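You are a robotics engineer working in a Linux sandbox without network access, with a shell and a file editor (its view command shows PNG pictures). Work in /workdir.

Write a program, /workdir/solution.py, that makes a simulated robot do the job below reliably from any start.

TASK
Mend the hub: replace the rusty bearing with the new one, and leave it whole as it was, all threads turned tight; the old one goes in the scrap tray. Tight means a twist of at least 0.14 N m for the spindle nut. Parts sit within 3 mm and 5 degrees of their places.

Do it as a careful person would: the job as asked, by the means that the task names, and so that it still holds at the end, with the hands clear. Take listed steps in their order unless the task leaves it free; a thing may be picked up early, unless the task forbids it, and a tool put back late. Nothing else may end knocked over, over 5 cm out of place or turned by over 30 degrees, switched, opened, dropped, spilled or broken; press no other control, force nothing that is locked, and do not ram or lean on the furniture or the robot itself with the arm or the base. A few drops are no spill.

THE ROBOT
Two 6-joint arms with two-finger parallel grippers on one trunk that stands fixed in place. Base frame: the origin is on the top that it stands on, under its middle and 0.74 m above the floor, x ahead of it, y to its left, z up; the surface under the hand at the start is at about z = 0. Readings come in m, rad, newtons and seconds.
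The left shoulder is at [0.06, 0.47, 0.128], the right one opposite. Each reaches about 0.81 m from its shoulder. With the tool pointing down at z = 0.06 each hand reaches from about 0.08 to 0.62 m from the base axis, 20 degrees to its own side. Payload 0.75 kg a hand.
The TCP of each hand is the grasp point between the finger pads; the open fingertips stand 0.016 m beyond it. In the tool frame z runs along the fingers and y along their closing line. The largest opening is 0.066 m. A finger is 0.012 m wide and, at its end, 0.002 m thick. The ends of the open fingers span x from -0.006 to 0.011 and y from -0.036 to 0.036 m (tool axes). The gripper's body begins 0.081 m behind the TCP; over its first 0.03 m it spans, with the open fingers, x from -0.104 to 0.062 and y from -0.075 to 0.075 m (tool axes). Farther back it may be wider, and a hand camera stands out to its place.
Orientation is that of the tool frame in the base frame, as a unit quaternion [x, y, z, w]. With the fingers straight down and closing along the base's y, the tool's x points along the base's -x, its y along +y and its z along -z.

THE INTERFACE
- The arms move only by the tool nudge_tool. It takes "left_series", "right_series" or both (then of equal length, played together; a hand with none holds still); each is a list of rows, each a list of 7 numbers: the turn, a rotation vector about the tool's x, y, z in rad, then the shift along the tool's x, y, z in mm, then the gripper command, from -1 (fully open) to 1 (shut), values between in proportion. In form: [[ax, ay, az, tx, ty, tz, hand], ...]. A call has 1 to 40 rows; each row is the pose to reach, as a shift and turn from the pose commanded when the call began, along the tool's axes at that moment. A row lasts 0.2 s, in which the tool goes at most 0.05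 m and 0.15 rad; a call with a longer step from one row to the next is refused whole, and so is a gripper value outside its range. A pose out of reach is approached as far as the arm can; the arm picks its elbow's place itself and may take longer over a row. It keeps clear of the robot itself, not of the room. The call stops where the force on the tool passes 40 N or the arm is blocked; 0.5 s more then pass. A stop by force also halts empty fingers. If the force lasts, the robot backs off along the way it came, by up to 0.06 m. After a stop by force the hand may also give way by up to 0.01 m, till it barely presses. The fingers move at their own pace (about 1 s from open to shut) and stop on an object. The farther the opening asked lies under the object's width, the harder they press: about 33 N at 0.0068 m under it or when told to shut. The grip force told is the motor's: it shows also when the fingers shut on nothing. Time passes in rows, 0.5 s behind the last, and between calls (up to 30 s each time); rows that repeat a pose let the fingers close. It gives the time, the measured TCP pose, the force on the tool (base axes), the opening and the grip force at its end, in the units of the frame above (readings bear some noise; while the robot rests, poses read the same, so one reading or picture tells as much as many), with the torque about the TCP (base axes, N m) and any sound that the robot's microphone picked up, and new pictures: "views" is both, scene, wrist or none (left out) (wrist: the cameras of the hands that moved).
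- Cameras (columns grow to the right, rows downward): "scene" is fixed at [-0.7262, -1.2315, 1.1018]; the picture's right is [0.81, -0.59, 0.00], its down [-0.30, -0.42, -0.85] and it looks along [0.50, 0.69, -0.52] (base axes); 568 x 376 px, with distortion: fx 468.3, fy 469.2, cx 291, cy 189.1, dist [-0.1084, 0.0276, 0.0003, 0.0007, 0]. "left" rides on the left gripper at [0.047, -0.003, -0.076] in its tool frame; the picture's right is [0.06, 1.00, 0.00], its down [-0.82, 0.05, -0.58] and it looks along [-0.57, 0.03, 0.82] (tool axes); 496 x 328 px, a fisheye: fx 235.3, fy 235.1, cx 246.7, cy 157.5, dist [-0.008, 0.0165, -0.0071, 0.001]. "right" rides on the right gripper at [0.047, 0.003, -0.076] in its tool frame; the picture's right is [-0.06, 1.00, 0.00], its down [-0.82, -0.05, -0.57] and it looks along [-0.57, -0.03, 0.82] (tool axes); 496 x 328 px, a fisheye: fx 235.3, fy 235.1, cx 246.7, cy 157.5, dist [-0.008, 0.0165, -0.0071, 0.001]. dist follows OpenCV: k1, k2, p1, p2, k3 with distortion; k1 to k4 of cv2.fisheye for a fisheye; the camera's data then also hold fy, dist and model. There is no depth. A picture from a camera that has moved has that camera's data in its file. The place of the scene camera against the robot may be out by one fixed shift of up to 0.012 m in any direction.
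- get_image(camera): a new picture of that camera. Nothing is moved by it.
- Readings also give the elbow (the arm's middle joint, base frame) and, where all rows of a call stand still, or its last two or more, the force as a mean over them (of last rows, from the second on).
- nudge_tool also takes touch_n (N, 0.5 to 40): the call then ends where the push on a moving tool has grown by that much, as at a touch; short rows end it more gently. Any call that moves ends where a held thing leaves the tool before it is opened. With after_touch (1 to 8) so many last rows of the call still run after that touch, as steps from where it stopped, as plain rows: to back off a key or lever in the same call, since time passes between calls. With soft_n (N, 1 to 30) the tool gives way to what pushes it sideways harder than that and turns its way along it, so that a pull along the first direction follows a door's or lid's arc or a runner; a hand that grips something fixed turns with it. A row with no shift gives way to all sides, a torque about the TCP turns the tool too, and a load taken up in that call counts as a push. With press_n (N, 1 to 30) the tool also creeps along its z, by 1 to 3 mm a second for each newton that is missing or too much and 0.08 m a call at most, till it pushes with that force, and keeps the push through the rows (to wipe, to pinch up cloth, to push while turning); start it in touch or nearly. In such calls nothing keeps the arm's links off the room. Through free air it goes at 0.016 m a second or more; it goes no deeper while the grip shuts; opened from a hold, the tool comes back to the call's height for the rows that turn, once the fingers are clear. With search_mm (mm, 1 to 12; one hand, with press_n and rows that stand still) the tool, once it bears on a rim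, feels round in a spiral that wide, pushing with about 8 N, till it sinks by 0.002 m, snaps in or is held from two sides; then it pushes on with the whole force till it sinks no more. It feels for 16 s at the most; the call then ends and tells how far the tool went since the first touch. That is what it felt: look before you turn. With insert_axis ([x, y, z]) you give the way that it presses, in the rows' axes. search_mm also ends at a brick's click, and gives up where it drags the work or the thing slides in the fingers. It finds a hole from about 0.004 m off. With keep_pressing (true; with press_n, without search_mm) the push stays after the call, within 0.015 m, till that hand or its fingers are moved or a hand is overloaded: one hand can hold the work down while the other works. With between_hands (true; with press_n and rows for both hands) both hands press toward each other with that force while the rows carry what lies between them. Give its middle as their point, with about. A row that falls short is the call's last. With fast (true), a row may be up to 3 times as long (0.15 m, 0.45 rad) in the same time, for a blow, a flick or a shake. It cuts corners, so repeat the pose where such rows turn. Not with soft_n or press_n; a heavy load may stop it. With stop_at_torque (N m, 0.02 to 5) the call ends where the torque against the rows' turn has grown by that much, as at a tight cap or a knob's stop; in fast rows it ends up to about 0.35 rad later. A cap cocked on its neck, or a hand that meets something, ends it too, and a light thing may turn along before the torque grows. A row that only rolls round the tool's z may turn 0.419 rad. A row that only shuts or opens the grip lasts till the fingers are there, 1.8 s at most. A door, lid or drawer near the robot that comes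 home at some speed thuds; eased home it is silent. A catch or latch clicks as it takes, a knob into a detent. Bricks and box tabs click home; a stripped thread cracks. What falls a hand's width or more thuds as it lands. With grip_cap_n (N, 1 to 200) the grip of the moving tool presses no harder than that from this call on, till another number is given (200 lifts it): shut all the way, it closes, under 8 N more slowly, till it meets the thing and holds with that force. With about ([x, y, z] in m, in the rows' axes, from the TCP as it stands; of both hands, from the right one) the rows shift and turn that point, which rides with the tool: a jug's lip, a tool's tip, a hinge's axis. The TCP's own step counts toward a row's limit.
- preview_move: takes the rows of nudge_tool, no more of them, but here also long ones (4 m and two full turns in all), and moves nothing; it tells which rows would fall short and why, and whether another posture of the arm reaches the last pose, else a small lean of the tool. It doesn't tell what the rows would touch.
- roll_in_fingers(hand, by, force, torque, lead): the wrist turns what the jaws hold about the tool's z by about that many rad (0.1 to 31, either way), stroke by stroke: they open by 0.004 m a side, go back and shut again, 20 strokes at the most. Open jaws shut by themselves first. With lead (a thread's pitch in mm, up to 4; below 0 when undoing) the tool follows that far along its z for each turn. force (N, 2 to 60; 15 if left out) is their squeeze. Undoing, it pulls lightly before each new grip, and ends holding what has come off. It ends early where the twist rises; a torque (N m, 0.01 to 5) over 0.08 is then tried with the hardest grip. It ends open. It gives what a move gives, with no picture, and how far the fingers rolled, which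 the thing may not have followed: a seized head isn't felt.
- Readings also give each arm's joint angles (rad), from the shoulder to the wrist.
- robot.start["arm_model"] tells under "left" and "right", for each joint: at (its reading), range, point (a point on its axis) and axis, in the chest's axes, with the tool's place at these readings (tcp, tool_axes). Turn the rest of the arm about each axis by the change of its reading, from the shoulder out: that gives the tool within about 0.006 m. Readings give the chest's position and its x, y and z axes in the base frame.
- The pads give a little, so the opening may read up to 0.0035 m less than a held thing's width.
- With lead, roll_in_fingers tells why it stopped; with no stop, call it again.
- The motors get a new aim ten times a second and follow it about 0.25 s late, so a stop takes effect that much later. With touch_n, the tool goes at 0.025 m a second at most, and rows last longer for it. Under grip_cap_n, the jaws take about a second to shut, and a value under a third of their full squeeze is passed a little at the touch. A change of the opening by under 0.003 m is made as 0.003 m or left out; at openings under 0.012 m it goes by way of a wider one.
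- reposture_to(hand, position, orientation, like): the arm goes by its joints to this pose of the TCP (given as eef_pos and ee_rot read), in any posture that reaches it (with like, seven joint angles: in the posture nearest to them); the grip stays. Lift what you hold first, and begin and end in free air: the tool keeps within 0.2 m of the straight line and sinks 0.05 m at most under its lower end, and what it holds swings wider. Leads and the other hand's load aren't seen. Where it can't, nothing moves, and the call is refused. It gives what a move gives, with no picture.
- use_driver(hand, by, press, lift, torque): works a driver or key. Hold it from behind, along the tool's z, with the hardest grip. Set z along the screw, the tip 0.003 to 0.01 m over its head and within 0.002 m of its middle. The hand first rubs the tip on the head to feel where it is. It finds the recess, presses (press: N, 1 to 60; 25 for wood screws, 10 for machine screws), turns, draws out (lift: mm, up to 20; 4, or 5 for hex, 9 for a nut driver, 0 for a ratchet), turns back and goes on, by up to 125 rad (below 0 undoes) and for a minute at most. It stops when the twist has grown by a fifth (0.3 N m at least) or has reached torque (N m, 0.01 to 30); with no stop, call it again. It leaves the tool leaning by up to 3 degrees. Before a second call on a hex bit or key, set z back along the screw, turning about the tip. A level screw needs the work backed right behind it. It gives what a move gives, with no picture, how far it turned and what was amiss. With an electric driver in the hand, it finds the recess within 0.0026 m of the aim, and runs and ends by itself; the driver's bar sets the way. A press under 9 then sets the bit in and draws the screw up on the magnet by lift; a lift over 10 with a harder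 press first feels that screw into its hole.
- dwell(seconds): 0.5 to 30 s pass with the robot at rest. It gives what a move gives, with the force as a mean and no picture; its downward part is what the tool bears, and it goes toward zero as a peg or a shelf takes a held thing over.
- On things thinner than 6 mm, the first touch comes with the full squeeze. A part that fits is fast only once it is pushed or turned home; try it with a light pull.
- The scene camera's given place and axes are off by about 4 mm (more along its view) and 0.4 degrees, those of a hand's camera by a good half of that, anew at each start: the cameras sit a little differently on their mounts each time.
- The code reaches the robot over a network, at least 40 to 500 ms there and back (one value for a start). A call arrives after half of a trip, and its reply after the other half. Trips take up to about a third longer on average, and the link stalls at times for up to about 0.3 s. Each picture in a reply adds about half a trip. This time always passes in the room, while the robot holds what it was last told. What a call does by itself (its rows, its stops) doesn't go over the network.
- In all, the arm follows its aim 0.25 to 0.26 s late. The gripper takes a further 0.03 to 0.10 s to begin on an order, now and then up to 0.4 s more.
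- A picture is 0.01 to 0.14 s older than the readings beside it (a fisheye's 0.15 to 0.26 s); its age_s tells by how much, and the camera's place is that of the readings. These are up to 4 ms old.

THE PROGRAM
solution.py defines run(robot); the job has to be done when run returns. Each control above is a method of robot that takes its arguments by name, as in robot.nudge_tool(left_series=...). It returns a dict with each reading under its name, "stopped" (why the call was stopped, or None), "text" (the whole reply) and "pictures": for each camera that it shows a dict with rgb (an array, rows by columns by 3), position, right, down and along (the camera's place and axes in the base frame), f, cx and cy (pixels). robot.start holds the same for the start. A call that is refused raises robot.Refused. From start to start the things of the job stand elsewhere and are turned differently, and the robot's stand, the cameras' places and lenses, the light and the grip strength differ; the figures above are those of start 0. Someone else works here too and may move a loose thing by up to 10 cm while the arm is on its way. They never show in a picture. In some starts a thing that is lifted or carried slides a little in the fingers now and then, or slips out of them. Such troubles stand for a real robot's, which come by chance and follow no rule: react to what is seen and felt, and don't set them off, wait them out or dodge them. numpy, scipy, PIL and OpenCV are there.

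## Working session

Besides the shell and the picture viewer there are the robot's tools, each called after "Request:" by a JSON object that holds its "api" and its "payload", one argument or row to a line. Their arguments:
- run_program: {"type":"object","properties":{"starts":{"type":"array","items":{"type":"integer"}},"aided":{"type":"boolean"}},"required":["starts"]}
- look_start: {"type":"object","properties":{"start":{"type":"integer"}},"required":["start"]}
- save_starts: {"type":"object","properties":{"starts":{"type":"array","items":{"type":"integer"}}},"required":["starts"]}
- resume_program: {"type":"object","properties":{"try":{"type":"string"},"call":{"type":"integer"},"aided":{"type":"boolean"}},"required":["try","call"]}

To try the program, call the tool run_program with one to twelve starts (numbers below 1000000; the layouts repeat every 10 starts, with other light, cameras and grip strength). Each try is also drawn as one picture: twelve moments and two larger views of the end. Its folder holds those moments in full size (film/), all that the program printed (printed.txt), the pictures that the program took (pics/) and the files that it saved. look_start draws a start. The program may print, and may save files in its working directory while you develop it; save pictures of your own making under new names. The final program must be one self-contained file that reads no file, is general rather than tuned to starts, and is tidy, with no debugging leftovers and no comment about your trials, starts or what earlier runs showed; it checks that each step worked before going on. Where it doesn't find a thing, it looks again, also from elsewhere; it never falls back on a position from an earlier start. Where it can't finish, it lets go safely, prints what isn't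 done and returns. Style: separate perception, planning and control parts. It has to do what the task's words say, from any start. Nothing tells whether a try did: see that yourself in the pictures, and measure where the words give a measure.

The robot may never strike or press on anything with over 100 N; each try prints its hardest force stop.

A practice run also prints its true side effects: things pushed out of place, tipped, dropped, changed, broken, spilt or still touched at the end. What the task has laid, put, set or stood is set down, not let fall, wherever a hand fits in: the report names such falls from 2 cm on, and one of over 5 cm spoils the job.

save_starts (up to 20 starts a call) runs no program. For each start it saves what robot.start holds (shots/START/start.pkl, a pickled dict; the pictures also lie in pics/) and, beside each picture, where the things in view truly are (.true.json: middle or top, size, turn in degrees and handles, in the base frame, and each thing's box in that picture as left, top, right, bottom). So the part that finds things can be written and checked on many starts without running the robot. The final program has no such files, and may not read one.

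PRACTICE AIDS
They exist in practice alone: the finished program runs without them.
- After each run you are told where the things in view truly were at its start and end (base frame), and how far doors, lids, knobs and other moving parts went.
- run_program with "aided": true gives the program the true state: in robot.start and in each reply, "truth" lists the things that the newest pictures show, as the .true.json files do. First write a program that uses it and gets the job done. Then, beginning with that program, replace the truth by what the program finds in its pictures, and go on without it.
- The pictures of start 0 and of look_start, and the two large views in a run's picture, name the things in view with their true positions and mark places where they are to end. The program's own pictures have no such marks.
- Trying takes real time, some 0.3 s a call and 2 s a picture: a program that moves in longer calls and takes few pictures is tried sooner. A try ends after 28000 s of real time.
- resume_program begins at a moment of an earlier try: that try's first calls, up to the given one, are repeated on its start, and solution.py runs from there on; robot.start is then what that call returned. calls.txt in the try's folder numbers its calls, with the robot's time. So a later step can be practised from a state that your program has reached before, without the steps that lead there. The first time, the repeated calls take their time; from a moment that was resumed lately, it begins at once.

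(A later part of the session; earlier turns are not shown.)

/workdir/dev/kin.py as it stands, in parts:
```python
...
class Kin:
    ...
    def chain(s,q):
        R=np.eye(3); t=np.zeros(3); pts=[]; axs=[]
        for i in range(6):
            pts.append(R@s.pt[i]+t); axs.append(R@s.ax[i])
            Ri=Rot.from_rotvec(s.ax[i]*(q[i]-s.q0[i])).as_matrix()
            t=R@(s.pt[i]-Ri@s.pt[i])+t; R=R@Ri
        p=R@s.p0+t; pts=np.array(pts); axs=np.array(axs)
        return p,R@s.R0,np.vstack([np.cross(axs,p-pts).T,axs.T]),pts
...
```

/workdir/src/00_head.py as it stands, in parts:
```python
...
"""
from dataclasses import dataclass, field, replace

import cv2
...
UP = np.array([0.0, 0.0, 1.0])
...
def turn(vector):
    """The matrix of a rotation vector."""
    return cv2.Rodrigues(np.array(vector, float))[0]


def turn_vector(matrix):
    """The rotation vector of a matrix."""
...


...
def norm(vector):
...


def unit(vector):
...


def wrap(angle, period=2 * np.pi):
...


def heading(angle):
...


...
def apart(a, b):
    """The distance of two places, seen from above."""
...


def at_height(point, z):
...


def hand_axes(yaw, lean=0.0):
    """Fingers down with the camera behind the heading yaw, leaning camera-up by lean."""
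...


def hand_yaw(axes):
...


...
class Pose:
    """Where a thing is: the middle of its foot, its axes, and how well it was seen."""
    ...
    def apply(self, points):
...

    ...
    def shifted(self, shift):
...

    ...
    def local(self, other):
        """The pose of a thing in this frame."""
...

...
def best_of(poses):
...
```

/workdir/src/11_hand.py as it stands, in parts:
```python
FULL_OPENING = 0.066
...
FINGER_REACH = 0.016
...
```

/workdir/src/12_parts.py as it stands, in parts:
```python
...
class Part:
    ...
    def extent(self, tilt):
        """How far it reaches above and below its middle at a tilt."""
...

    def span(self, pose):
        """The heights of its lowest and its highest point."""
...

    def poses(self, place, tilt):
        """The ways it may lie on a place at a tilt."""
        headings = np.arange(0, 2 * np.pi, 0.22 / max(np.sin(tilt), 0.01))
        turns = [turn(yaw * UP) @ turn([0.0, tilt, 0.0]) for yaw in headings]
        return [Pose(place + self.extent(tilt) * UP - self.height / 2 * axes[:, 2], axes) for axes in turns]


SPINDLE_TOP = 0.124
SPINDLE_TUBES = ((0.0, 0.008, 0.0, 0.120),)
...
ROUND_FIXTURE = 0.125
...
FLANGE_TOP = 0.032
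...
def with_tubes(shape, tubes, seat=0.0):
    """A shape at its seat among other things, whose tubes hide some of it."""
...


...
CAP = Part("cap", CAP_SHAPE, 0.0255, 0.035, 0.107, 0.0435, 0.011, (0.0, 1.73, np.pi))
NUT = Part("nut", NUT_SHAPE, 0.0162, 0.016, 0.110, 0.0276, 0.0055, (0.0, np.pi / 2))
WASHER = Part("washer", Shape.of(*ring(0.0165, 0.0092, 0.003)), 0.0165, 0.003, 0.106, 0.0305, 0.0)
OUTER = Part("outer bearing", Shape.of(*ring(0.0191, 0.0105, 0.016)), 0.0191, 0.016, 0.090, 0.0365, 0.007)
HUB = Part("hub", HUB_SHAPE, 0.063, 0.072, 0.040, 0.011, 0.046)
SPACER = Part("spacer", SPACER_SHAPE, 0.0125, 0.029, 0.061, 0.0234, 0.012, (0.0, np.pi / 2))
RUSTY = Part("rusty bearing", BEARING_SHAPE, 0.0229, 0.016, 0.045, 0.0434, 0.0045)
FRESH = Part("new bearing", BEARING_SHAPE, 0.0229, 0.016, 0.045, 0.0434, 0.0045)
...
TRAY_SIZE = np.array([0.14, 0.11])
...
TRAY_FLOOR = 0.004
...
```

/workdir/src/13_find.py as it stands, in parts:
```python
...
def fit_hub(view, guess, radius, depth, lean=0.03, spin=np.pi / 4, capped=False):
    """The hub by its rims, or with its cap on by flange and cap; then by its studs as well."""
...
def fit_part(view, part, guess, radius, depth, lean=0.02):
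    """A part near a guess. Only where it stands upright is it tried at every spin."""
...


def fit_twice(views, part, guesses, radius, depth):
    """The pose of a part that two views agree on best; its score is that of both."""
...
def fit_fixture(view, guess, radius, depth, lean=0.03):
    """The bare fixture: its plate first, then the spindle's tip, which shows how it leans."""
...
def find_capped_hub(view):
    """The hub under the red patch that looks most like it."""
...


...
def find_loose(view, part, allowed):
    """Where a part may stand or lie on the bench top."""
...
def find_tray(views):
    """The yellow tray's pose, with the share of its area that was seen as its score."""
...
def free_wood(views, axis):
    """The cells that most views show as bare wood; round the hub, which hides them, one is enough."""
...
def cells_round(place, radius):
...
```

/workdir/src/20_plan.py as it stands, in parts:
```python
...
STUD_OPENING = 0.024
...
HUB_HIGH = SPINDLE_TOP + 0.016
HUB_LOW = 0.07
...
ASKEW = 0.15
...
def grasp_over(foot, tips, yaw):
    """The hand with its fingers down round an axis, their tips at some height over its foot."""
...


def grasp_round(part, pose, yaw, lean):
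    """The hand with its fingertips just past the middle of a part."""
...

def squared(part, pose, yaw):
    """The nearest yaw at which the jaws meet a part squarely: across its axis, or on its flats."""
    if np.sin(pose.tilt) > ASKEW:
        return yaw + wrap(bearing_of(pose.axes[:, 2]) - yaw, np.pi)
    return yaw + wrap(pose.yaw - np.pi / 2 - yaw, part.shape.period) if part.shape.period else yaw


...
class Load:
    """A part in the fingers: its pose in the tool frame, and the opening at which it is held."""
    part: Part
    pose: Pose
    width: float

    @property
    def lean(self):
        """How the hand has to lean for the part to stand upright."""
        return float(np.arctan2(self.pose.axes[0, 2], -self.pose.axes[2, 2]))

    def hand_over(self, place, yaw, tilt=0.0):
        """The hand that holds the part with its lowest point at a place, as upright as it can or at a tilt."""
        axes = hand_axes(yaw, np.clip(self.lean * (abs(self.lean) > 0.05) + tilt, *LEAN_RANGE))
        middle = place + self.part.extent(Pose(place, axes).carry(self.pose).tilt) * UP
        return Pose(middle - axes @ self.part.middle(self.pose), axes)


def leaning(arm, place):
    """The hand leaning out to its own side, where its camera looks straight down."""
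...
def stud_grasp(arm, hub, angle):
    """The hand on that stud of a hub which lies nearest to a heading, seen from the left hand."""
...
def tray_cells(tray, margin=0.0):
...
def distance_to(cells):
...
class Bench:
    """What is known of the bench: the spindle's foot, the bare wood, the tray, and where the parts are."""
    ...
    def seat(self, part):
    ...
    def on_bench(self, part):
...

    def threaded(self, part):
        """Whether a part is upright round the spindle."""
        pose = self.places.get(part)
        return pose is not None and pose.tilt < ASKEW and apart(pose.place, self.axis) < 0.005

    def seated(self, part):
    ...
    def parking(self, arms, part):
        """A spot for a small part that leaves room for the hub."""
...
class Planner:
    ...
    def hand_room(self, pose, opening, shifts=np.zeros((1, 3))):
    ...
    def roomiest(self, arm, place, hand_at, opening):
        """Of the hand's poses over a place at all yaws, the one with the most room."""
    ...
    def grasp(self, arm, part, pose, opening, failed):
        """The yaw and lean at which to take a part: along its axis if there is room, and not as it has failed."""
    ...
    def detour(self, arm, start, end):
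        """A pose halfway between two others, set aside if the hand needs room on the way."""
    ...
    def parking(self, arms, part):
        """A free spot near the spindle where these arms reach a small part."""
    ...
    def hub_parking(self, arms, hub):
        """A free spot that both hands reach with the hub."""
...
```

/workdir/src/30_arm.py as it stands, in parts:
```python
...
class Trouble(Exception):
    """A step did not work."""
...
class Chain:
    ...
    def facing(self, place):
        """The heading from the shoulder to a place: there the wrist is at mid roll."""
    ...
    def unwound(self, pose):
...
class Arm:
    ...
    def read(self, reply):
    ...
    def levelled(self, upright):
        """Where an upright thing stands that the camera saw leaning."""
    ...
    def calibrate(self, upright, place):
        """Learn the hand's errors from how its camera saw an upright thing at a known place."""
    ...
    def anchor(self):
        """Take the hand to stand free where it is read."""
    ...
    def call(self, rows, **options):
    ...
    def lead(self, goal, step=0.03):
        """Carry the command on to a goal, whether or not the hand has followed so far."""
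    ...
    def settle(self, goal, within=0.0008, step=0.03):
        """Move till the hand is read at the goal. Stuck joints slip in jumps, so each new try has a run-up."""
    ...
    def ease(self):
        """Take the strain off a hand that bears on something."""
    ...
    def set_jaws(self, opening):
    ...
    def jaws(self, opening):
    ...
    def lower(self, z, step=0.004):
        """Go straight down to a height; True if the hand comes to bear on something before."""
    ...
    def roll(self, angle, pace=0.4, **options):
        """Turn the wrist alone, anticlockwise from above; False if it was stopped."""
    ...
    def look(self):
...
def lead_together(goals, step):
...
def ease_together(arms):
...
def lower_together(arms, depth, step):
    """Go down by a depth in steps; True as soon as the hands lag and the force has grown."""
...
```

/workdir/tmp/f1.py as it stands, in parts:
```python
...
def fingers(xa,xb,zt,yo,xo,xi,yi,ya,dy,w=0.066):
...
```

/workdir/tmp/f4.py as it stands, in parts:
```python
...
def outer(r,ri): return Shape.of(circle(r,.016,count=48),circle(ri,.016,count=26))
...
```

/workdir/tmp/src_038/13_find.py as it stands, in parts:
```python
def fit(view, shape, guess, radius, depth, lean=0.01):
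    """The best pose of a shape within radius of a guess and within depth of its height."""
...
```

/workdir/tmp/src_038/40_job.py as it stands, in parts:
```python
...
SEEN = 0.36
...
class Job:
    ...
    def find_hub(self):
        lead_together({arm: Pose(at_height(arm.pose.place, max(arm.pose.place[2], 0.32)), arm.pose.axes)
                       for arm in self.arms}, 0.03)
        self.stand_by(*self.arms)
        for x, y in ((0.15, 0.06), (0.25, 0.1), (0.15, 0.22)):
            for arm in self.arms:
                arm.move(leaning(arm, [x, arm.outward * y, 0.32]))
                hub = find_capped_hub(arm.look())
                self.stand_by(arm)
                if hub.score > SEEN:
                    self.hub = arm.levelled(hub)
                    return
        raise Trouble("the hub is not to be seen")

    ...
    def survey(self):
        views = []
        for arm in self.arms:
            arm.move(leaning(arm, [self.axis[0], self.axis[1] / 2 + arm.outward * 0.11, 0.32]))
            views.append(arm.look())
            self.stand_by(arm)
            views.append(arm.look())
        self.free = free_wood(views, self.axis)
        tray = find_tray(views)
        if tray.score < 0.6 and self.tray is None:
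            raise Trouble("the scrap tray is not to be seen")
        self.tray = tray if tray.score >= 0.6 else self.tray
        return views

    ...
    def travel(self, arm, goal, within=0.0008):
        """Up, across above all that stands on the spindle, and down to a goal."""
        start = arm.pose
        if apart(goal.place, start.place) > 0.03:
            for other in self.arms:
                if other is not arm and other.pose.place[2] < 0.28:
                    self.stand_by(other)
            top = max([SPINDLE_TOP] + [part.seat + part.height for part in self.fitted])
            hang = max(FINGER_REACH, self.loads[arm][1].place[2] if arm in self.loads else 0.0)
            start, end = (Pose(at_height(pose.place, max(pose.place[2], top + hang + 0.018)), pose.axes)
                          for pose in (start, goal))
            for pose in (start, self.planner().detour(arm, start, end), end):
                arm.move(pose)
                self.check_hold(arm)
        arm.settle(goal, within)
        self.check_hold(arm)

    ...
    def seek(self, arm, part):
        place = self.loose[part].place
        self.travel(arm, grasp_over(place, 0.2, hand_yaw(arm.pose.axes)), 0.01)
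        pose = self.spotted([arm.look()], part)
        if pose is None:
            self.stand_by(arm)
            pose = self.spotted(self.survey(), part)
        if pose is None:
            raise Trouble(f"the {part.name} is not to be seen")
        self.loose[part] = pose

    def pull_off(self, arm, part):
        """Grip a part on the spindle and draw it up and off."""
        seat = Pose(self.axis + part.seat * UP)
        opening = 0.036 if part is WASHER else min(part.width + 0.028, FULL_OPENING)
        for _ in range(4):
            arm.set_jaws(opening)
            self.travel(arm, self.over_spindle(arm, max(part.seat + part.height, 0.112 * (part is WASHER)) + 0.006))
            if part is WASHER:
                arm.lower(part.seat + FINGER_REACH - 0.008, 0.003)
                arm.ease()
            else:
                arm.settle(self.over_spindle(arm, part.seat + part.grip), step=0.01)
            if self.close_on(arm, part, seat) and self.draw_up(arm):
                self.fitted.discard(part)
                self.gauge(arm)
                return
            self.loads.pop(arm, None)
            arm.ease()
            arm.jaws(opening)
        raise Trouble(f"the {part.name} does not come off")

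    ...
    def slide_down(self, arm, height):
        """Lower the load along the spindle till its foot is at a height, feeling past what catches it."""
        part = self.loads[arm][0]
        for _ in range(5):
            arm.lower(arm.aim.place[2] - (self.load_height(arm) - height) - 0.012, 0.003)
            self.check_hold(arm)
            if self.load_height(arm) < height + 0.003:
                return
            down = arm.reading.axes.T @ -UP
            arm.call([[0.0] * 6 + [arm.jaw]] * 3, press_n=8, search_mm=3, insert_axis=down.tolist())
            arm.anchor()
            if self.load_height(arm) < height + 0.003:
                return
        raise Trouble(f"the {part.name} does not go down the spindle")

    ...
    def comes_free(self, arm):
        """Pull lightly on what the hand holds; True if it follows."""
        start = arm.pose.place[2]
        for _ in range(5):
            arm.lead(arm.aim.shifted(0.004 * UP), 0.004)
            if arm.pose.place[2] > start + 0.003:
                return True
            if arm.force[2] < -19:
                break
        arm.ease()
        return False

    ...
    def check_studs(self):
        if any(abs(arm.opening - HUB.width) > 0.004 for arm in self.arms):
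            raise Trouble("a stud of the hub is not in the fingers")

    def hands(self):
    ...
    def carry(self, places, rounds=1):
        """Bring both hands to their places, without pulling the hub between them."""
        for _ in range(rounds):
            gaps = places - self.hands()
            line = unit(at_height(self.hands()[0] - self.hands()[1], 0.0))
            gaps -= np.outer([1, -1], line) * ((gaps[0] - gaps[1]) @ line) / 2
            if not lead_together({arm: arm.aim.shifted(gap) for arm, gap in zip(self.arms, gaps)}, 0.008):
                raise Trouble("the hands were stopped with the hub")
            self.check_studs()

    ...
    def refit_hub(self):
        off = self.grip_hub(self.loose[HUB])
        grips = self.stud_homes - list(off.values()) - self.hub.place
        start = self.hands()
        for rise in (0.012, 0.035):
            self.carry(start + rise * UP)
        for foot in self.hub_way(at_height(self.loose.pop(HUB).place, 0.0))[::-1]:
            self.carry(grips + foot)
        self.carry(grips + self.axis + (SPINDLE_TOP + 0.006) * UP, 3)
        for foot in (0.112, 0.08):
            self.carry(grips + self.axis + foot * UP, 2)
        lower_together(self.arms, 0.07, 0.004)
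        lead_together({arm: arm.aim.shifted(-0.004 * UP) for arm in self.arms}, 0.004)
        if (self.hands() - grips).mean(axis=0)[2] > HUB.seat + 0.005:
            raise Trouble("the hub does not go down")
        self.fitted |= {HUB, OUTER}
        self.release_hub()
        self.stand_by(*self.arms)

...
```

```bash
cd /workdir && python3 - <<'E'
f='src/20_plan.py'; s=open(f).read()
s=s.replace('''    """A part in the fingers: its pose in the tool frame, and the opening at which it is held."""
    part: Part
    pose: Pose
    width: float
''','''    """A part in the fingers, with its pose in the tool frame."""
    part: Part
    pose: Pose
''')
s=s.replace('''def squared(part''','''def steadied(pose):
    """A pose without the small tilt that the camera lends an upright thing."""
    return Pose(pose.place, turn(pose.yaw * UP), pose.score) if pose.tilt < ASKEW else pose


def squared(part''')
open(f,'w').write(s)
E
rm src/40_job.py
cat > src/40_hand.py <<'E'


class Hand(Arm):
    """An arm at work on the bench, and the small part in its fingers."""

    def __init__(self, robot, side, bench):
        super().__init__(robot, side)
        self.bench = bench
        self.partner = self.load = None
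        self.failed = []

    def over_spindle(self, tips):
        return grasp_over(self.bench.axis, tips, self.chain.facing(self.bench.axis))

    def travel(self, goal, within=0.0008):
        """Up, across above all that stands on the spindle, and down to a goal."""
        start = self.pose
        if apart(goal.place, start.place) > 0.04 or norm(turn_vector(goal.axes @ start.axes.T)) > 0.3:
            if self.partner.pose.place[2] < 0.28:
                stand_by(self.partner)
            hang = max(FINGER_REACH, start.place[2] - self.load_height() if self.load else 0.0)
            start, end = (Pose(at_height(pose.place, max(pose.place[2], self.bench.top() + hang + 0.018)), pose.axes)
                          for pose in (start, goal))
            for pose in (start, self.bench.planner().detour(self, start, end), end):
                self.move(pose)
                self.check_hold()
        self.settle(goal, within)
        self.check_hold()

    def holds(self):
        return self.load is not None and self.opening > self.load.part.width - 0.006

    def check_hold(self):
        if self.load and not self.holds():
            raise Trouble(f"the {self.load.part.name} slipped from the fingers")

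    def load_height(self):
        return self.load.part.span(self.pose.carry(self.load.pose))[0]

    def grip(self, part, pose):
        self.jaws(0.0)
        if not -0.003 < self.opening - part.width < max(0.005, 2 * part.radius - part.width + 0.002):
            raise Trouble(f"the fingers do not find the {part.name}")
        held = self.pose.local(steadied(pose))
        self.load, self.heard = Load(part, held.shifted(part.middle(held) * [0, -1, 0])), ""

    def gauge(self):
        """Look how the part lies in the fingers, in which it may have slid or tipped."""
        self.check_hold()
        view, part, guess = self.look(), self.load.part, self.pose.carry(self.load.pose)
        shape = replace(part.shape, period=0.0)
        seen = fit(view, shape, guess, 0.004, 0.003, 0.02)
        if seen.score < SEEN:
            middle, spins = part.middle(guess), [turn(a * self.pose.axes[:, 1]) for a in np.arange(-0.8, 0.9, 0.2)]
            tipped = [Pose(middle + spin @ (guess.place - middle), spin @ guess.axes) for spin in spins]
            fits = [fit(view, shape, pose, 0.007, 0.009, 0.03) for pose in tipped]
            seen = best_of(pose for pose in fits if self.between_pads(part, pose))
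        if seen.score > SEEN:
            self.load.pose = self.pose.local(seen)

    def between_pads(self, part, pose):
        _, y, z = part.middle(self.pose.local(pose))
        return abs(y) < 0.002 and z < FINGER_REACH + part.extent(pose.tilt)

    def reach_seat(self, part):
        """Bring the open fingers round a part that sits in its place on the spindle."""
        if part is WASHER:
            self.set_jaws(2 * part.radius + 0.003)
            self.travel(self.over_spindle(HUB.seat + HUB.height + 0.006))
            self.lower(part.seat + FINGER_REACH - 0.008, 0.003)
            self.ease()
        else:
            self.set_jaws(FULL_OPENING)
            self.travel(self.over_spindle(part.seat + part.height + 0.006))
            self.settle(self.over_spindle(part.seat + part.grip), step=0.01)
        return self.bench.seat(part)

    def reach_for(self, part):
        """Bring the open fingers round a loose part, looking at it twice on the way."""
        pose, opening = self.bench.places[part], min(2 * part.radius + 0.018, FULL_OPENING)
        yaw, lean = self.bench.planner(without=[part]).grasp(self, part, pose, opening, self.failed)
        self.failed.append(hand_axes(yaw, lean))
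        self.set_jaws(FULL_OPENING)
        for above, radius in ((0.045, 0.025 if self.bench.on_bench(part) else 0.008), (0.01, 0.005)):
            rise = 2 * part.extent(pose.tilt) - part.grip + above
            self.travel(grasp_round(part, pose, yaw, lean).shifted(rise * UP), 0.002)
            pose = fit_part(self.look(), part, steadied(pose), radius, 0.003 + 0.4 * radius)
            if pose.score < SEEN:
                raise Trouble(f"the {part.name} is not where it was")
            yaw = squared(part, pose, yaw)
            self.set_jaws(opening)
        goal = grasp_round(part, steadied(pose), yaw, lean)
        if part is not WASHER or pose.tilt > ASKEW:
            self.settle(goal, step=0.01)
            return pose
        self.settle(goal.shifted(0.008 * UP), step=0.01)
        if self.lower(goal.place[2] - 0.012, 0.003):
            self.ease()
            return Pose(at_height(pose.place, self.pose.place[2] - FINGER_REACH))
        self.settle(goal, step=0.01)
        return pose

    def take(self, part):
        """Grip a part where it is, and draw it up and off."""
        if part is NUT and self.bench.threaded(NUT):
            unscrew(self)
        else:
            self.grip(part, self.reach_seat(part) if self.bench.seated(part) else self.reach_for(part))
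        self.draw_up()
        self.failed = []

    def comes_free(self):
        """Pull lightly on what the hand holds; True if it follows."""
        start = self.pose.place[2]
        for _ in range(5):
            self.lead(self.aim.shifted(0.004 * UP), 0.004)
            if self.pose.place[2] > start + 0.003:
                return True
            if self.force[2] < -19:
                break
        self.ease()
        return False

    def draw_up(self):
        """Lift the load straight up, slowly at first, till it is above the spindle's tip."""
        part, start = self.load.part, self.pose
        self.anchor()
        for _ in range(14 * (apart(start.place, self.bench.axis) < 0.03)):
            if self.pose.place[2] > start.place[2] + 0.012:
                break
            if not self.lead(self.aim.shifted(0.004 * UP), 0.004):
                raise Trouble(f"the {part.name} does not come off")
            self.check_hold()
        self.bench.places.pop(part, None)
        clear = SPINDLE_TOP + 0.01 - self.load_height() if apart(start.place, self.bench.axis) < 0.03 else 0.02
        self.move(Pose(at_height(start.place, self.pose.place[2] + max(clear, 0.0)), start.axes), 0.008)
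        self.gauge()

    def let_go(self, spare=0.016):
        part = self.load.part
        self.ease()
        self.bench.places[part] = steadied(self.pose.carry(self.load.pose))
        self.load = None
        self.jaws(self.opening + spare)
        self.move(self.pose.shifted((2 * part.extent(np.pi / 2) - part.grip + 0.002) * UP), 0.01)

    def set_down(self, spot):
        part = self.load.part
        goal = self.bench.planner().roomiest(self, spot, lambda yaw: self.load.hand_over(spot, yaw), self.opening + 0.016)
        self.travel(goal.shifted(0.018 * UP), 0.002)
        borne = self.lower(goal.place[2] - 0.022)
        self.check_hold()
        if not borne or self.load_height() > spot[2] + 0.011:
            self.bench.free &= ~cells_round(spot, 0.02)
            raise Trouble(f"the {part.name} does not come to stand")
        self.let_go()
        self.bench.places[part] = part.lying(self.bench.places[part])

    def park(self, *others):
        """Set the load down where this hand and others can take it."""
        self.set_down(self.bench.parking([self, *others], self.load.part))

    def bring_over(self, height, yaw=None):
        """Hold the load over the spindle with its foot at a height."""
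        foot = self.bench.axis + height * UP
        yaw = self.chain.facing(foot) if yaw is None else yaw
        self.travel(self.load.hand_over(foot, yaw), 0.002)
        self.gauge()
        self.settle(self.load.hand_over(foot, yaw), 0.0006)

    def slide_down(self, height):
        """Lower the load along the spindle till its foot is at a height, feeling past what catches it."""
        part = self.load.part
        for _ in range(3):
            self.lower(self.aim.place[2] - (self.load_height() - height) - 0.012, 0.003)
            self.check_hold()
            if self.load_height() > height + 0.003 and part is not WASHER:
                down = self.reading.axes.T @ -UP
                self.call([[0.0] * 6 + [self.jaw]] * 3, press_n=8, search_mm=3, insert_axis=down.tolist())
                self.anchor()
            if self.load_height() < height + 0.003:
                return
        raise Trouble(f"the {part.name} does not go down the spindle")

    def clear(self):
        """Put down what the fingers still hold, if it comes free, and leave the work."""
        self.ease()
        if self.holds() and self.comes_free():
            self.draw_up()
            self.park()
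            return
        self.load = None
        if self.jaw > 0 and self.opening > 0.004:
            self.jaws(self.opening + 0.006)
        if self.pose.place[2] < 0.17:
            self.move(Pose(at_height(self.pose.place, 0.17), self.pose.axes), 0.01)

    def give_up(self):
        """Lower a load till something bears it, and open."""
        if self.holds():
            self.ease()
            self.lower(0.0)
            self.let_go(0.008)


def stand_by(*hands):
    """Up and out to the side, where a hand is in nobody's way."""
    for hand in hands:
        hand.anchor()
    low = {hand: Pose(at_height(hand.pose.place, 0.2), hand.pose.axes) for hand in hands if hand.pose.place[2] < 0.19}
    if low:
        lead_together(low, 0.03)
    for hand in hands:
        if not hand.load:
            hand.set_jaws(FULL_OPENING)
    lead_together({hand: leaning(hand, [0.2, hand.outward * 0.33, 0.32]) for hand in hands}, 0.03)
E
cat > src/41_fit.py <<'E'


TIGHT = 0.42
THREAD_TOP = 0.119
PITCH = 0.0015
NUT_OPENING = 0.045


def grip_nut(hand, foot, yaw):
    foot = hand.bench.axis + np.clip(foot, NUT.seat, THREAD_TOP) * UP
    hand.settle(Pose(foot + (NUT.grip + FINGER_REACH) * UP, hand_axes(yaw)), 0.0016)
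    hand.grip(NUT, Pose(foot, turn((yaw + np.pi / 2) * UP)))


def go_back(hand, angle):
    """Open on the nut and turn back for the next stroke."""
    hand.load = None
    hand.jaws(NUT_OPENING)
    hand.roll(angle)


def unscrew(hand):
    """Undo the nut by half turns, till it follows a light pull."""
    shape = with_tubes(NUT.shape, [*SPINDLE_TUBES, (0.0226, 0.026, 0.072, 0.112)], NUT.seat)
    hand.set_jaws(FULL_OPENING)
    hand.travel(hand.over_spindle(0.145), 0.002)
    nut = fit(hand.look(), shape, hand.bench.places[NUT], 0.004, 0.008)
    if nut.score < SEEN:
        raise Trouble("the nut is not to be seen")
    foot = NUT.seat if nut.place[2] < NUT.seat + 0.003 else nut.place[2]
    yaw = squared(NUT, steadied(nut), hand.chain.facing(nut.place) - np.pi / 2)
    hand.set_jaws(NUT_OPENING)
    hand.move(Pose(hand.pose.place, hand_axes(yaw)))
    for _ in range(24):
        grip_nut(hand, foot, yaw)
        hand.roll(np.pi)
        foot += PITCH / 2
        if foot > THREAD_TOP - 0.0025 and hand.comes_free():
            return
        go_back(hand, -np.pi)
    raise Trouble("the nut does not come off")


def tighten(hand):
    """Turn on in small steps; True once the twist is well above what counts as tight."""
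    start = hand.pose.place
    for step in range(30):
        hand.roll(-0.015)
        if apart(hand.pose.place, start) > 0.003 or step > 8 and hand.torque[2] < 0.17:
            return False
        if hand.torque[2] > TIGHT:
            return True
    return False


def screw_on(hand):
    """Run the nut down by half turns till the twist rises, then tighten it from a fresh grip."""
    first = hand.chain.facing(hand.bench.axis) + np.pi / 2
    hand.bring_over(SPINDLE_TOP + 0.006, first)
    hand.slide_down(THREAD_TOP)
    for stroke in range(1, 22):
        running = hand.roll(-np.pi, 0.4 if stroke < 9 else 0.05, stop_at_torque=0.17) and hand.torque[2] < 0.2
        yaw = hand.chain.unwound(hand.pose)
        back = first - yaw - wrap(first - yaw, np.pi / 3)
        go_back(hand, back)
        grip_nut(hand, THREAD_TOP - stroke * PITCH / 2, yaw + back)
        if not running and tighten(hand):
            hand.let_go()
            return
        if stroke < 4:
            hand.lead(hand.aim.shifted(-0.002 * UP), 0.002)
    raise Trouble("the nut does not get tight")


def press_on(hand):
    """Set the cap on the hub and press till it snaps in."""
    hand.bring_over(SPINDLE_TOP + 0.006)
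    hand.lower(hand.aim.place[2] - (hand.load_height() - CAP.seat) - 0.01, 0.003)
    for _ in range(18):
        if "snap" in hand.heard or not hand.lead(hand.aim.shifted(-0.002 * UP), 0.002):
            break
    if "snap" not in hand.heard:
        raise Trouble("the cap does not snap in")
    hand.let_go()


def slide_on(hand):
    """Put a ring over the spindle and lower it to its seat."""
    part = hand.load.part
    hand.bring_over(SPINDLE_TOP + 0.007)
    if part is FRESH:
        hand.settle(hand.load.hand_over(hand.bench.axis + 0.068 * UP, hand_yaw(hand.aim.axes)), 0.0006, 0.008)
    hand.slide_down(part.seat + 0.014 * (part is OUTER))
    hand.let_go(0.005 if part in (WASHER, OUTER) else 0.016)
E
cat > src/42_hub.py <<'E'


class HubCarrier:
    """Both hands on opposite studs of the hub, which is too heavy for one."""

    def __init__(self, hands, bench):
        self.hands, self.bench = hands, bench
        self.homes = self.grips = None

    def places(self):
        return np.array([hand.pose.place for hand in self.hands])

    def foot(self):
        return (self.places() - self.grips).mean(axis=0)

    def holding(self):
        return [hand for hand in self.hands if hand.jaw > 0.9 and abs(hand.opening - HUB.width) < 0.004]

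    def check_hold(self):
        if self.holding() != self.hands:
            raise Trouble("a stud of the hub is not in the fingers")

    def grip(self):
        """Take the studs. Where the hands were with the hub on the spindle is kept for putting it back."""
        hub, angle = self.bench.places[HUB], self.bench.hub_plan.angle
        seen = dict.fromkeys(self.hands, hub)
        stand_by(*self.hands)
        for above, radius, spin in ((0.075, 0.02, np.pi / 4), (0.03, 0.005, 0.12)):
            for hand in self.hands:
                hand.set_jaws(FULL_OPENING if above > 0.05 else STUD_OPENING)
                hand.settle(stud_grasp(hand, seen[hand], angle).shifted(above * UP), 0.002)
                pose = fit_hub(hand.look(), seen[hand], radius, 0.003 + 0.4 * radius, spin=spin)
                if pose.score < SEEN:
                    raise Trouble("the hub is not where it was")
                seen[hand] = hand.levelled(pose)
        goals = [stud_grasp(hand, seen[hand], angle) for hand in self.hands]
        for hand, goal in zip(self.hands, goals):
            hand.settle(goal, 0.001, 0.01)
        for hand in self.hands:
            hand.jaws(0.0)
            hand.anchor()
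        goals = np.array([goal.place for goal in goals])
        if self.bench.threaded(HUB):
            self.homes = goals - at_height(self.bench.axis, hub.place[2])
        self.grips = self.homes + self.places() - goals
        self.check_hold()

    def move(self, places, rounds=1):
        """Bring both hands to their places, without pulling the hub between them."""
        for _ in range(rounds + 2):
            gaps = places - self.places()
            line = unit(at_height(self.places()[0] - self.places()[1], 0.0))
            gaps -= np.outer([1, -1], line) * ((gaps[0] - gaps[1]) @ line) / 2
            rounds -= lead_together({hand: hand.aim.shifted(gap) for hand, gap in zip(self.hands, gaps)}, 0.008)
            self.check_hold()
            if not rounds:
                return
        raise Trouble("the hands were stopped with the hub")

    def carry(self, foot, rounds=1):
        self.move(self.grips + foot, rounds)

    def way_to(self, spot):
        """The hub's foot from high over the spindle to low over a spot on the bench."""
        axis, away = self.bench.axis, at_height(spot, 0.0) - self.bench.axis
        return [axis + HUB_HIGH * UP, axis + min(0.09, norm(away)) * unit(away) + HUB_HIGH * UP,
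                axis + away + HUB_LOW * UP]

    def put_down(self, depth):
        """Lower the hub till it is borne."""
        borne = lower_together(self.hands, depth, 0.004)
        lead_together({hand: hand.aim.shifted(-0.004 * UP) for hand in self.hands}, 0.004)
        self.check_hold()
        return borne

    def release(self, hands):
        ease_together(hands)
        for hand in hands:
            hand.jaws(STUD_OPENING)
        for hand in hands:
            hand.move(hand.pose.shifted(0.06 * UP), 0.01)

    def to_bench(self):
        """Carry the hub from wherever it is held to its waiting place."""
        bench, start = self.bench, self.foot()
        out = apart(start, bench.axis)
        rises = [start + rise * UP for rise in (0.01, 0.025, 0.05, 0.075) if out < 0.02 and start[2] + rise < HUB_HIGH]
        for foot in rises + [foot for foot in self.way_to(bench.hub_plan.spot) if apart(foot, bench.axis) > out - 0.02]:
            self.carry(foot)
        self.carry(bench.hub_plan.spot + 0.025 * UP, 2)
        if not self.put_down(0.06) or self.foot()[2] > 0.012:
            raise Trouble("the hub does not come to stand")
        bench.places[HUB] = Pose(at_height(self.foot(), 0.0), bench.places[HUB].axes)
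        if bench.threaded(OUTER):
            del bench.places[OUTER]
        self.release(self.hands)

    def to_spindle(self):
        """Carry the hub from the bench over the spindle, and let it down to its seat."""
        bench, start = self.bench, self.places()
        for rise in (0.012, 0.035):
            self.move(start + rise * UP)
        for foot in self.way_to(bench.places[HUB].place)[::-1]:
            self.carry(foot)
        self.carry(bench.axis + (SPINDLE_TOP + 0.006) * UP, 3)
        for height in (0.112, 0.08):
            self.carry(bench.axis + height * UP, 2)
        for k in range(5):
            self.put_down(self.foot()[2] - HUB.seat + 0.03)
            if self.foot()[2] < HUB.seat + 0.005:
                bench.places[HUB] = Pose(bench.seat(HUB).place, bench.places[HUB].axes)
                self.release(self.hands)
                return
            self.carry(at_height(bench.axis + 0.003 * heading(k * np.pi / 2), self.foot()[2] + 0.008), 2)
        raise Trouble("the hub does not go down")

    def let_down(self):
        """Lower the hub with whichever hands still have it, till it lies flat, and let go."""
        holding = self.holding()
        if not holding:
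            return
        for hand in self.hands:
            if hand not in holding:
                hand.clear()
        for hand in holding:
            hand.anchor()
        for _ in range(2):
            lower_together(holding, holding[0].pose.place[2] - 0.03, 0.004)
        self.release(holding)
E
cat > src/43_scout.py <<'E'


SURE = 0.48


class Scout:
    """Moves the hands' cameras about to learn where things are."""

    def __init__(self, hands, bench):
        self.hands, self.bench = hands, bench

    def nearest(self, place):
        return min(self.hands, key=lambda hand: apart(hand.chain.shoulder, place))

    def hand_for(self, place):
        """The hand that does the fine work on the spindle, if it reaches a place; else the other."""
        near = self.nearest(self.bench.axis)
        return near if apart(near.chain.shoulder, place) < 0.535 else self.nearest(place)

    def find_hub(self):
        lead_together({hand: Pose(at_height(hand.pose.place, max(hand.pose.place[2], 0.32)), hand.pose.axes)
                       for hand in self.hands}, 0.03)
        stand_by(*self.hands)
        for x, y in ((0.15, 0.06), (0.25, 0.1), (0.15, 0.22)):
            for hand in self.hands:
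                hand.move(leaning(hand, [x, hand.outward * y, 0.32]))
                hub = find_capped_hub(hand.look())
                if hub.score > SEEN:
                    self.bench.places[HUB] = hand.levelled(hub)
                stand_by(hand)
                if hub.score > SEEN:
                    return
        raise Trouble("the hub is not to be seen")

    def calibrate_on_hub(self, hand, goal):
        """Learn a hand's errors at a pose over the capped hub; the first look of all fixes the spindle's axis."""
        bench = self.bench
        for radius, lean in ((0.025, 0.06), (0.006, 0.03)):
            hand.settle(goal, 0.002)
            guess = Pose(at_height(bench.places[HUB].place, HUB.seat))
            hub = fit_hub(hand.look(), guess, radius, 0.6 * radius, lean, capped=True)
            if hub.score < SEEN:
                raise Trouble(f"the {hand.side} camera does not make out the hub")
            if bench.axis is None:
                bench.axis = at_height(hand.levelled(hub).place, 0.0)
            bench.places[HUB] = Pose(bench.seat(HUB).place, turn(hub.yaw * UP))
            hand.calibrate(hub, bench.seat(HUB).place)

    def calibrate_on_fixture(self, hand):
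        hand.set_jaws(FULL_OPENING)
        for radius, lean in ((0.015, 0.05), (0.004, 0.02)):
            hand.travel(hand.over_spindle(SPINDLE_TOP + 0.02))
            fixture = fit_fixture(hand.look(), Pose(self.bench.axis), radius, radius, lean)
            if fixture.score < SEEN:
                raise Trouble(f"the {hand.side} camera does not make out the spindle")
            hand.calibrate(fixture, self.bench.axis)

    def survey(self):
        """Four views of the whole bench from above."""
        axis, views = self.bench.axis, []
        stand_by(*self.hands)
        for hand in self.hands:
            hand.move(leaning(hand, [axis[0], axis[1] / 2 + hand.outward * 0.11, 0.32]))
            views.append(hand.look())
            stand_by(hand)
            views.append(hand.look())
        return views

    def map_bench(self):
        """Find the bare wood, the tray and the new bearing."""
        bench, views = self.bench, self.survey()
        tray = find_tray(views)
        if tray.score < 0.6 and bench.tray is None:
            raise Trouble("the scrap tray is not to be seen")
        bench.free, bench.tray = free_wood(views, bench.axis), tray if tray.score >= 0.6 else bench.tray
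        fresh = best_of(self.spotted(views, FRESH))
        if fresh.score > SEEN:
            bench.places[FRESH] = fresh
        else:
            self.locate(FRESH)
        for part in filter(bench.on_bench, bench.places):
            bench.free |= cells_round(bench.places[part].place, part.radius + 0.015) & ~tray_cells(bench.tray)

    def spotted(self, views, part):
        """The places on the bench where some view shows what may be a part, the likeliest first."""
        bench = self.bench
        allowed = (distance_to(bench.free) < 0.03) | tray_cells(bench.tray) | cells_round(bench.axis, ROUND_FIXTURE)
        allowed &= ~cells_round(bench.axis, HUB.radius if bench.threaded(HUB) else 0.03)
        for other in filter(bench.on_bench, bench.places):
            allowed &= ~cells_round(other.middle(bench.places[other]), other.radius) | (other is part)
        found = []
        for pose in sorted((pose for view in views for pose in find_loose(view, part, allowed)), key=lambda p: -p.score):
            if all(apart(pose.place, other.place) > 0.03 for other in found):
                found.append(steadied(pose).shifted(-part.span(pose)[0] * UP))
        return found

    def examine(self, part, guesses, radius, depth):
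        """Look closely from two sides; the best of the guesses that is not some other part."""
        bench, top = self.bench, max(part.span(guess)[1] for guess in guesses)
        place = np.mean([part.middle(guess) for guess in guesses], axis=0)
        hand, planner, views = self.hand_for(place), bench.planner(), []
        for tips in top + np.arange(0.03, 0.13, 0.03):
            goal = planner.roomiest(hand, place, lambda yaw: grasp_over(at_height(place, 0.0), tips, yaw), 0.11)
            if planner.hand_room(goal, 0.11)[0] > 0.01:
                break
        hand.set_jaws(FULL_OPENING)
        for aside in (-0.018, 0.018):
            hand.travel(goal.shifted(aside * goal.axes[:, 1]), 0.01)
            views.append(hand.look())
        others = [other.middle(pose) for other, pose in bench.places.items() if other.shape is part.shape]
        pose = fit_twice(views, part, guesses, radius, depth)
        return pose if all(norm(part.middle(pose) - other) > 0.012 for other in others) else best_of([])

    def whereabouts(self, part):
        """Where a lost part may be, as guesses with their doubt: on the spindle, the bench, the hub's flange."""
        bench = self.bench
        heights = np.arange(part.seat, SPINDLE_TOP + 0.006, 0.01)
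        tilts = [0.0] if part is HUB else np.arange(0.0, 0.9, 0.2)
        yield [pose for z in heights for tilt in tilts for pose in part.poses(bench.axis + z * UP, tilt)], 0.01, 0.005
        places = [at_height(part.middle(pose), 0.0) for pose in self.spotted(self.survey(), part)[:4]]
        if HUB in bench.places:
            hub = bench.places[HUB]
            places += [hub.apply(0.046 * heading((k + 0.5) * np.pi / 2) + FLANGE_TOP * UP) for k in range(4)]
        for place in places:
            yield [pose for tilt in part.rests for pose in part.poses(place, tilt)], 0.022, 0.012

    def locate(self, part):
        """Find a part that is not where it was thought to be."""
        self.bench.places.pop(part, None)
        found = []
        for guesses, radius, depth in self.whereabouts(part):
            found.append(self.examine(part, guesses, radius, depth))
            if found[-1].score > SURE:
                break
        if best_of(found).score < SEEN:
            raise Trouble(f"the {part.name} is not to be seen")
        self.bench.places[part] = steadied(best_of(found))

    def confirm(self, hand, part):
        """Make sure that a part sits in its place on the spindle."""
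        bench = self.bench
        hand.set_jaws(FULL_OPENING)
        hand.travel(hand.over_spindle(max(SPINDLE_TOP, part.seat + part.height) + 0.02), 0.003)
        bench.places[part] = fit(hand.look(), with_tubes(part.shape, SPINDLE_TUBES, part.seat), bench.seat(part),
                                 0.003, 0.006, 0.03)
        if bench.places[part].score < SEEN or not bench.seated(part):
            self.locate(part)
        if not bench.seated(part):
            raise Trouble(f"the {part.name} is not in its place")
        bench.places[part] = bench.seat(part)

    def see_tray(self, hand):
        """Look at the tray from above, and note if it has been moved; gives the view."""
        bench = self.bench
        hand.travel(grasp_over(bench.tray.place, 0.17, hand.chain.facing(bench.tray.place)), 0.01)
        view = hand.look()
        tray = find_tray([view])
        if 0.7 < tray.score < 1.4 and apart(tray.place, bench.tray.place) > 0.025:
            bench.tray = tray
        return view
E
cat > src/50_job.py <<'E'


# --------------------------------------------------------------------- job

TRIES = 6


class Job:
    """Strip the hub, change the bearing, and build it up again. Each step can be taken again after a mishap."""

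    def __init__(self, robot):
        self.bench = Bench()
        self.hands = [Hand(robot, side, self.bench) for side in ("left", "right")]
        self.hands[0].partner, self.hands[1].partner = self.hands[::-1]
        self.scout = Scout(self.hands, self.bench)
        self.carrier = HubCarrier(self.hands, self.bench)

    @property
    def near(self):
        return self.scout.nearest(self.bench.axis)

    def steps(self):
        """What is to be done, in order: in words, as a call, and the part that it handles."""
        def each(words, step, *parts):
            return [(words.format(part.name), partial(step, part), part) for part in parts]

        room = [("look over the bench", self.scout.map_bench, None), ("make room for the hub", self.make_room, FRESH)]
        return [("find the hub", self.take_stock, None), *room, ("sight the spindle", self.sight_hub, None),
                *each("take off the {}", self.stow, CAP, NUT, WASHER), *room,
                ("lift off the hub", self.remove_hub, HUB), ("sight the bare spindle", self.sight_fixture, None),
                *each("take off the {}", self.stow, SPACER), ("scrap the rusty bearing", self.scrap, RUSTY),
                *each("fit the {}", self.mount, FRESH, SPACER), ("put back the hub", self.refit_hub, HUB),
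                *each("fit the {}", self.mount, OUTER, WASHER, NUT, CAP)]

    def attempt(self, step, part):
        for count in range(TRIES):
            try:
                if count:
                    self.recover(part)
                return step()
            except Trouble as trouble:
                print(f"Mishap: {trouble}.")
        raise Trouble("no more tries")

    def recover(self, part):
        """Free the hands, and find out what has become of the part."""
        if part is HUB:
            if self.carrier.holding() == self.hands:
                self.carrier.to_bench()
            self.carrier.let_down()
        for hand in self.hands:
            hand.clear()
        if part:
            self.scout.locate(part)
        if part is HUB and self.bench.seated(HUB) and not self.bench.on_bench(OUTER):
            self.scout.locate(OUTER)
            if OUTER.middle(self.bench.places[OUTER])[2] > HUB.seat + HUB.height:
                self.attempt(partial(self.stow, OUTER), OUTER)

    def stop(self):
        """Put down whatever is held, and take the hands away."""
        for action in (self.carrier.let_down, *(hand.give_up for hand in self.hands)):
            with suppress(Trouble):
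                action()
        stand_by(*self.hands)

    def take_stock(self):
        self.scout.find_hub()
        for hand in self.hands:
            above = at_height(self.bench.places[HUB].place, 0.2) + [0, hand.outward * 0.04, 0]
            self.scout.calibrate_on_hub(hand, leaning(hand, above))
            stand_by(hand)
        for part in (RUSTY, SPACER, OUTER, WASHER, NUT, CAP):
            self.bench.places[part] = self.bench.seat(part)

    def make_room(self):
        """Choose the hub's waiting place; move the new bearing if a much better one is under it."""
        bench = self.bench
        stack = [part for part in bench.places if not bench.on_bench(part)]
        plans = [bench.planner(without).hub_parking(self.hands, bench.places[HUB]) for without in (stack, [*stack, FRESH])]
        bench.hub_plan = plans[plans[1].cost < plans[0].cost - 0.25]
        if bench.hub_plan is plans[1]:
            hand = self.scout.nearest(bench.places[FRESH].place)
            hand.take(FRESH)
            hand.park()

    def sight_hub(self):
        self.near.travel(self.near.over_spindle(0.165), 0.003)
        self.scout.calibrate_on_hub(self.near, self.near.over_spindle(0.165))

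    def sight_fixture(self):
        for hand in (self.near.partner, self.near):
            self.scout.calibrate_on_fixture(hand)

    def stow(self, part):
        if not self.bench.on_bench(part):
            hand = self.scout.hand_for(self.bench.places[part].place)
            hand.take(part)
            hand.park()

    def fetch(self, part):
        """Get a part upright into the hand that is to fit it, if need be by way of the bench."""
        for _ in range(4):
            place = self.bench.places[part].place
            hand = self.scout.nearest(place) if part is FRESH else self.scout.hand_for(place)
            hand.take(part)
            fitter = hand if part is FRESH else self.near
            if hand is fitter and abs(hand.load.lean) < ASKEW:
                return hand
            hand.park(*{fitter} - {hand})
        raise Trouble(f"the {part.name} does not come to stand upright")

    def scrap(self):
        bench = self.bench
        hand = self.scout.nearest(bench.tray.place)
        if not bench.in_tray(RUSTY):
            if not bench.threaded(RUSTY) and self.scout.nearest(bench.places[RUSTY].place) is not hand:
                hand.partner.take(RUSTY)
                hand.partner.park(hand)
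            hand.take(RUSTY)
            self.scout.see_tray(hand)
            hand.set_down(bench.tray.place + TRAY_FLOOR * UP)
        hand.set_jaws(FULL_OPENING)
        bench.places[RUSTY] = fit_part(self.scout.see_tray(hand), RUSTY, bench.places[RUSTY], 0.015, 0.012)
        if bench.places[RUSTY].score < SEEN or not bench.in_tray(RUSTY):
            raise Trouble("the rusty bearing is not in the tray")

    def mount(self, part):
        """Fit a small part, unless it is a ring that already lies in its seat, and check it."""
        hand = self.near
        if part in (NUT, CAP) or not self.bench.seated(part):
            hand = self.fetch(part)
            {NUT: screw_on, CAP: press_on}.get(part, slide_on)(hand)
        self.scout.confirm(hand, part)

    def remove_hub(self):
        if not self.bench.on_bench(HUB):
            self.carrier.grip()
            self.carrier.to_bench()
        stand_by(*self.hands)

    def refit_hub(self):
        if not self.bench.seated(HUB):
            self.carrier.grip()
            self.carrier.to_spindle()
        self.bench.places.setdefault(OUTER, self.bench.seat(OUTER))
        stand_by(*self.hands)


def run(robot):
    job = Job(robot)
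    steps = job.steps()
    for index, (_, step, part) in enumerate(steps):
        try:
            job.attempt(step, part)
        except Trouble:
            print("Not done:", "; ".join(words for words, _, _ in steps[index:]))
            break
    job.stop()
E
python3 - <<'E'
f='/workdir/src/00_head.py'; s=open(f).read()
s=s.replace('from dataclasses import dataclass, field, replace\n','from contextlib import suppress\nfrom dataclasses import dataclass, field, replace\nfrom functools import partial\n')
open(f,'w').write(s)
f='/workdir/src/20_plan.py'; s=open(f).read()
s=s.replace('''    def threaded(self, part):''','''    def in_tray(self, part):
        offset = self.tray.local(self.places[part]).place
        return self.on_bench(part) and (np.abs(offset[:2]) < TRAY_SIZE / 2 - 0.012).all()

    def threaded(self, part):''')
open(f,'w').write(s)
f='/workdir/src/12_parts.py'; s=open(f).read()
s=s.replace('''    def poses(self, place, tilt):''','''    def lying(self, pose):
        """How it comes to rest when it is let go in a pose."""
        tilt = min(self.rests, key=lambda rest: abs(rest - pose.tilt))
        return min(self.poses(self.middle(pose) - self.extent(pose.tilt) * UP, tilt),
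                   key=lambda rest: norm(rest.axes[:, 2] - pose.axes[:, 2]))

    def poses(self, place, tilt):''')
open(f,'w').write(s)
E
```

```text
(no output)
```

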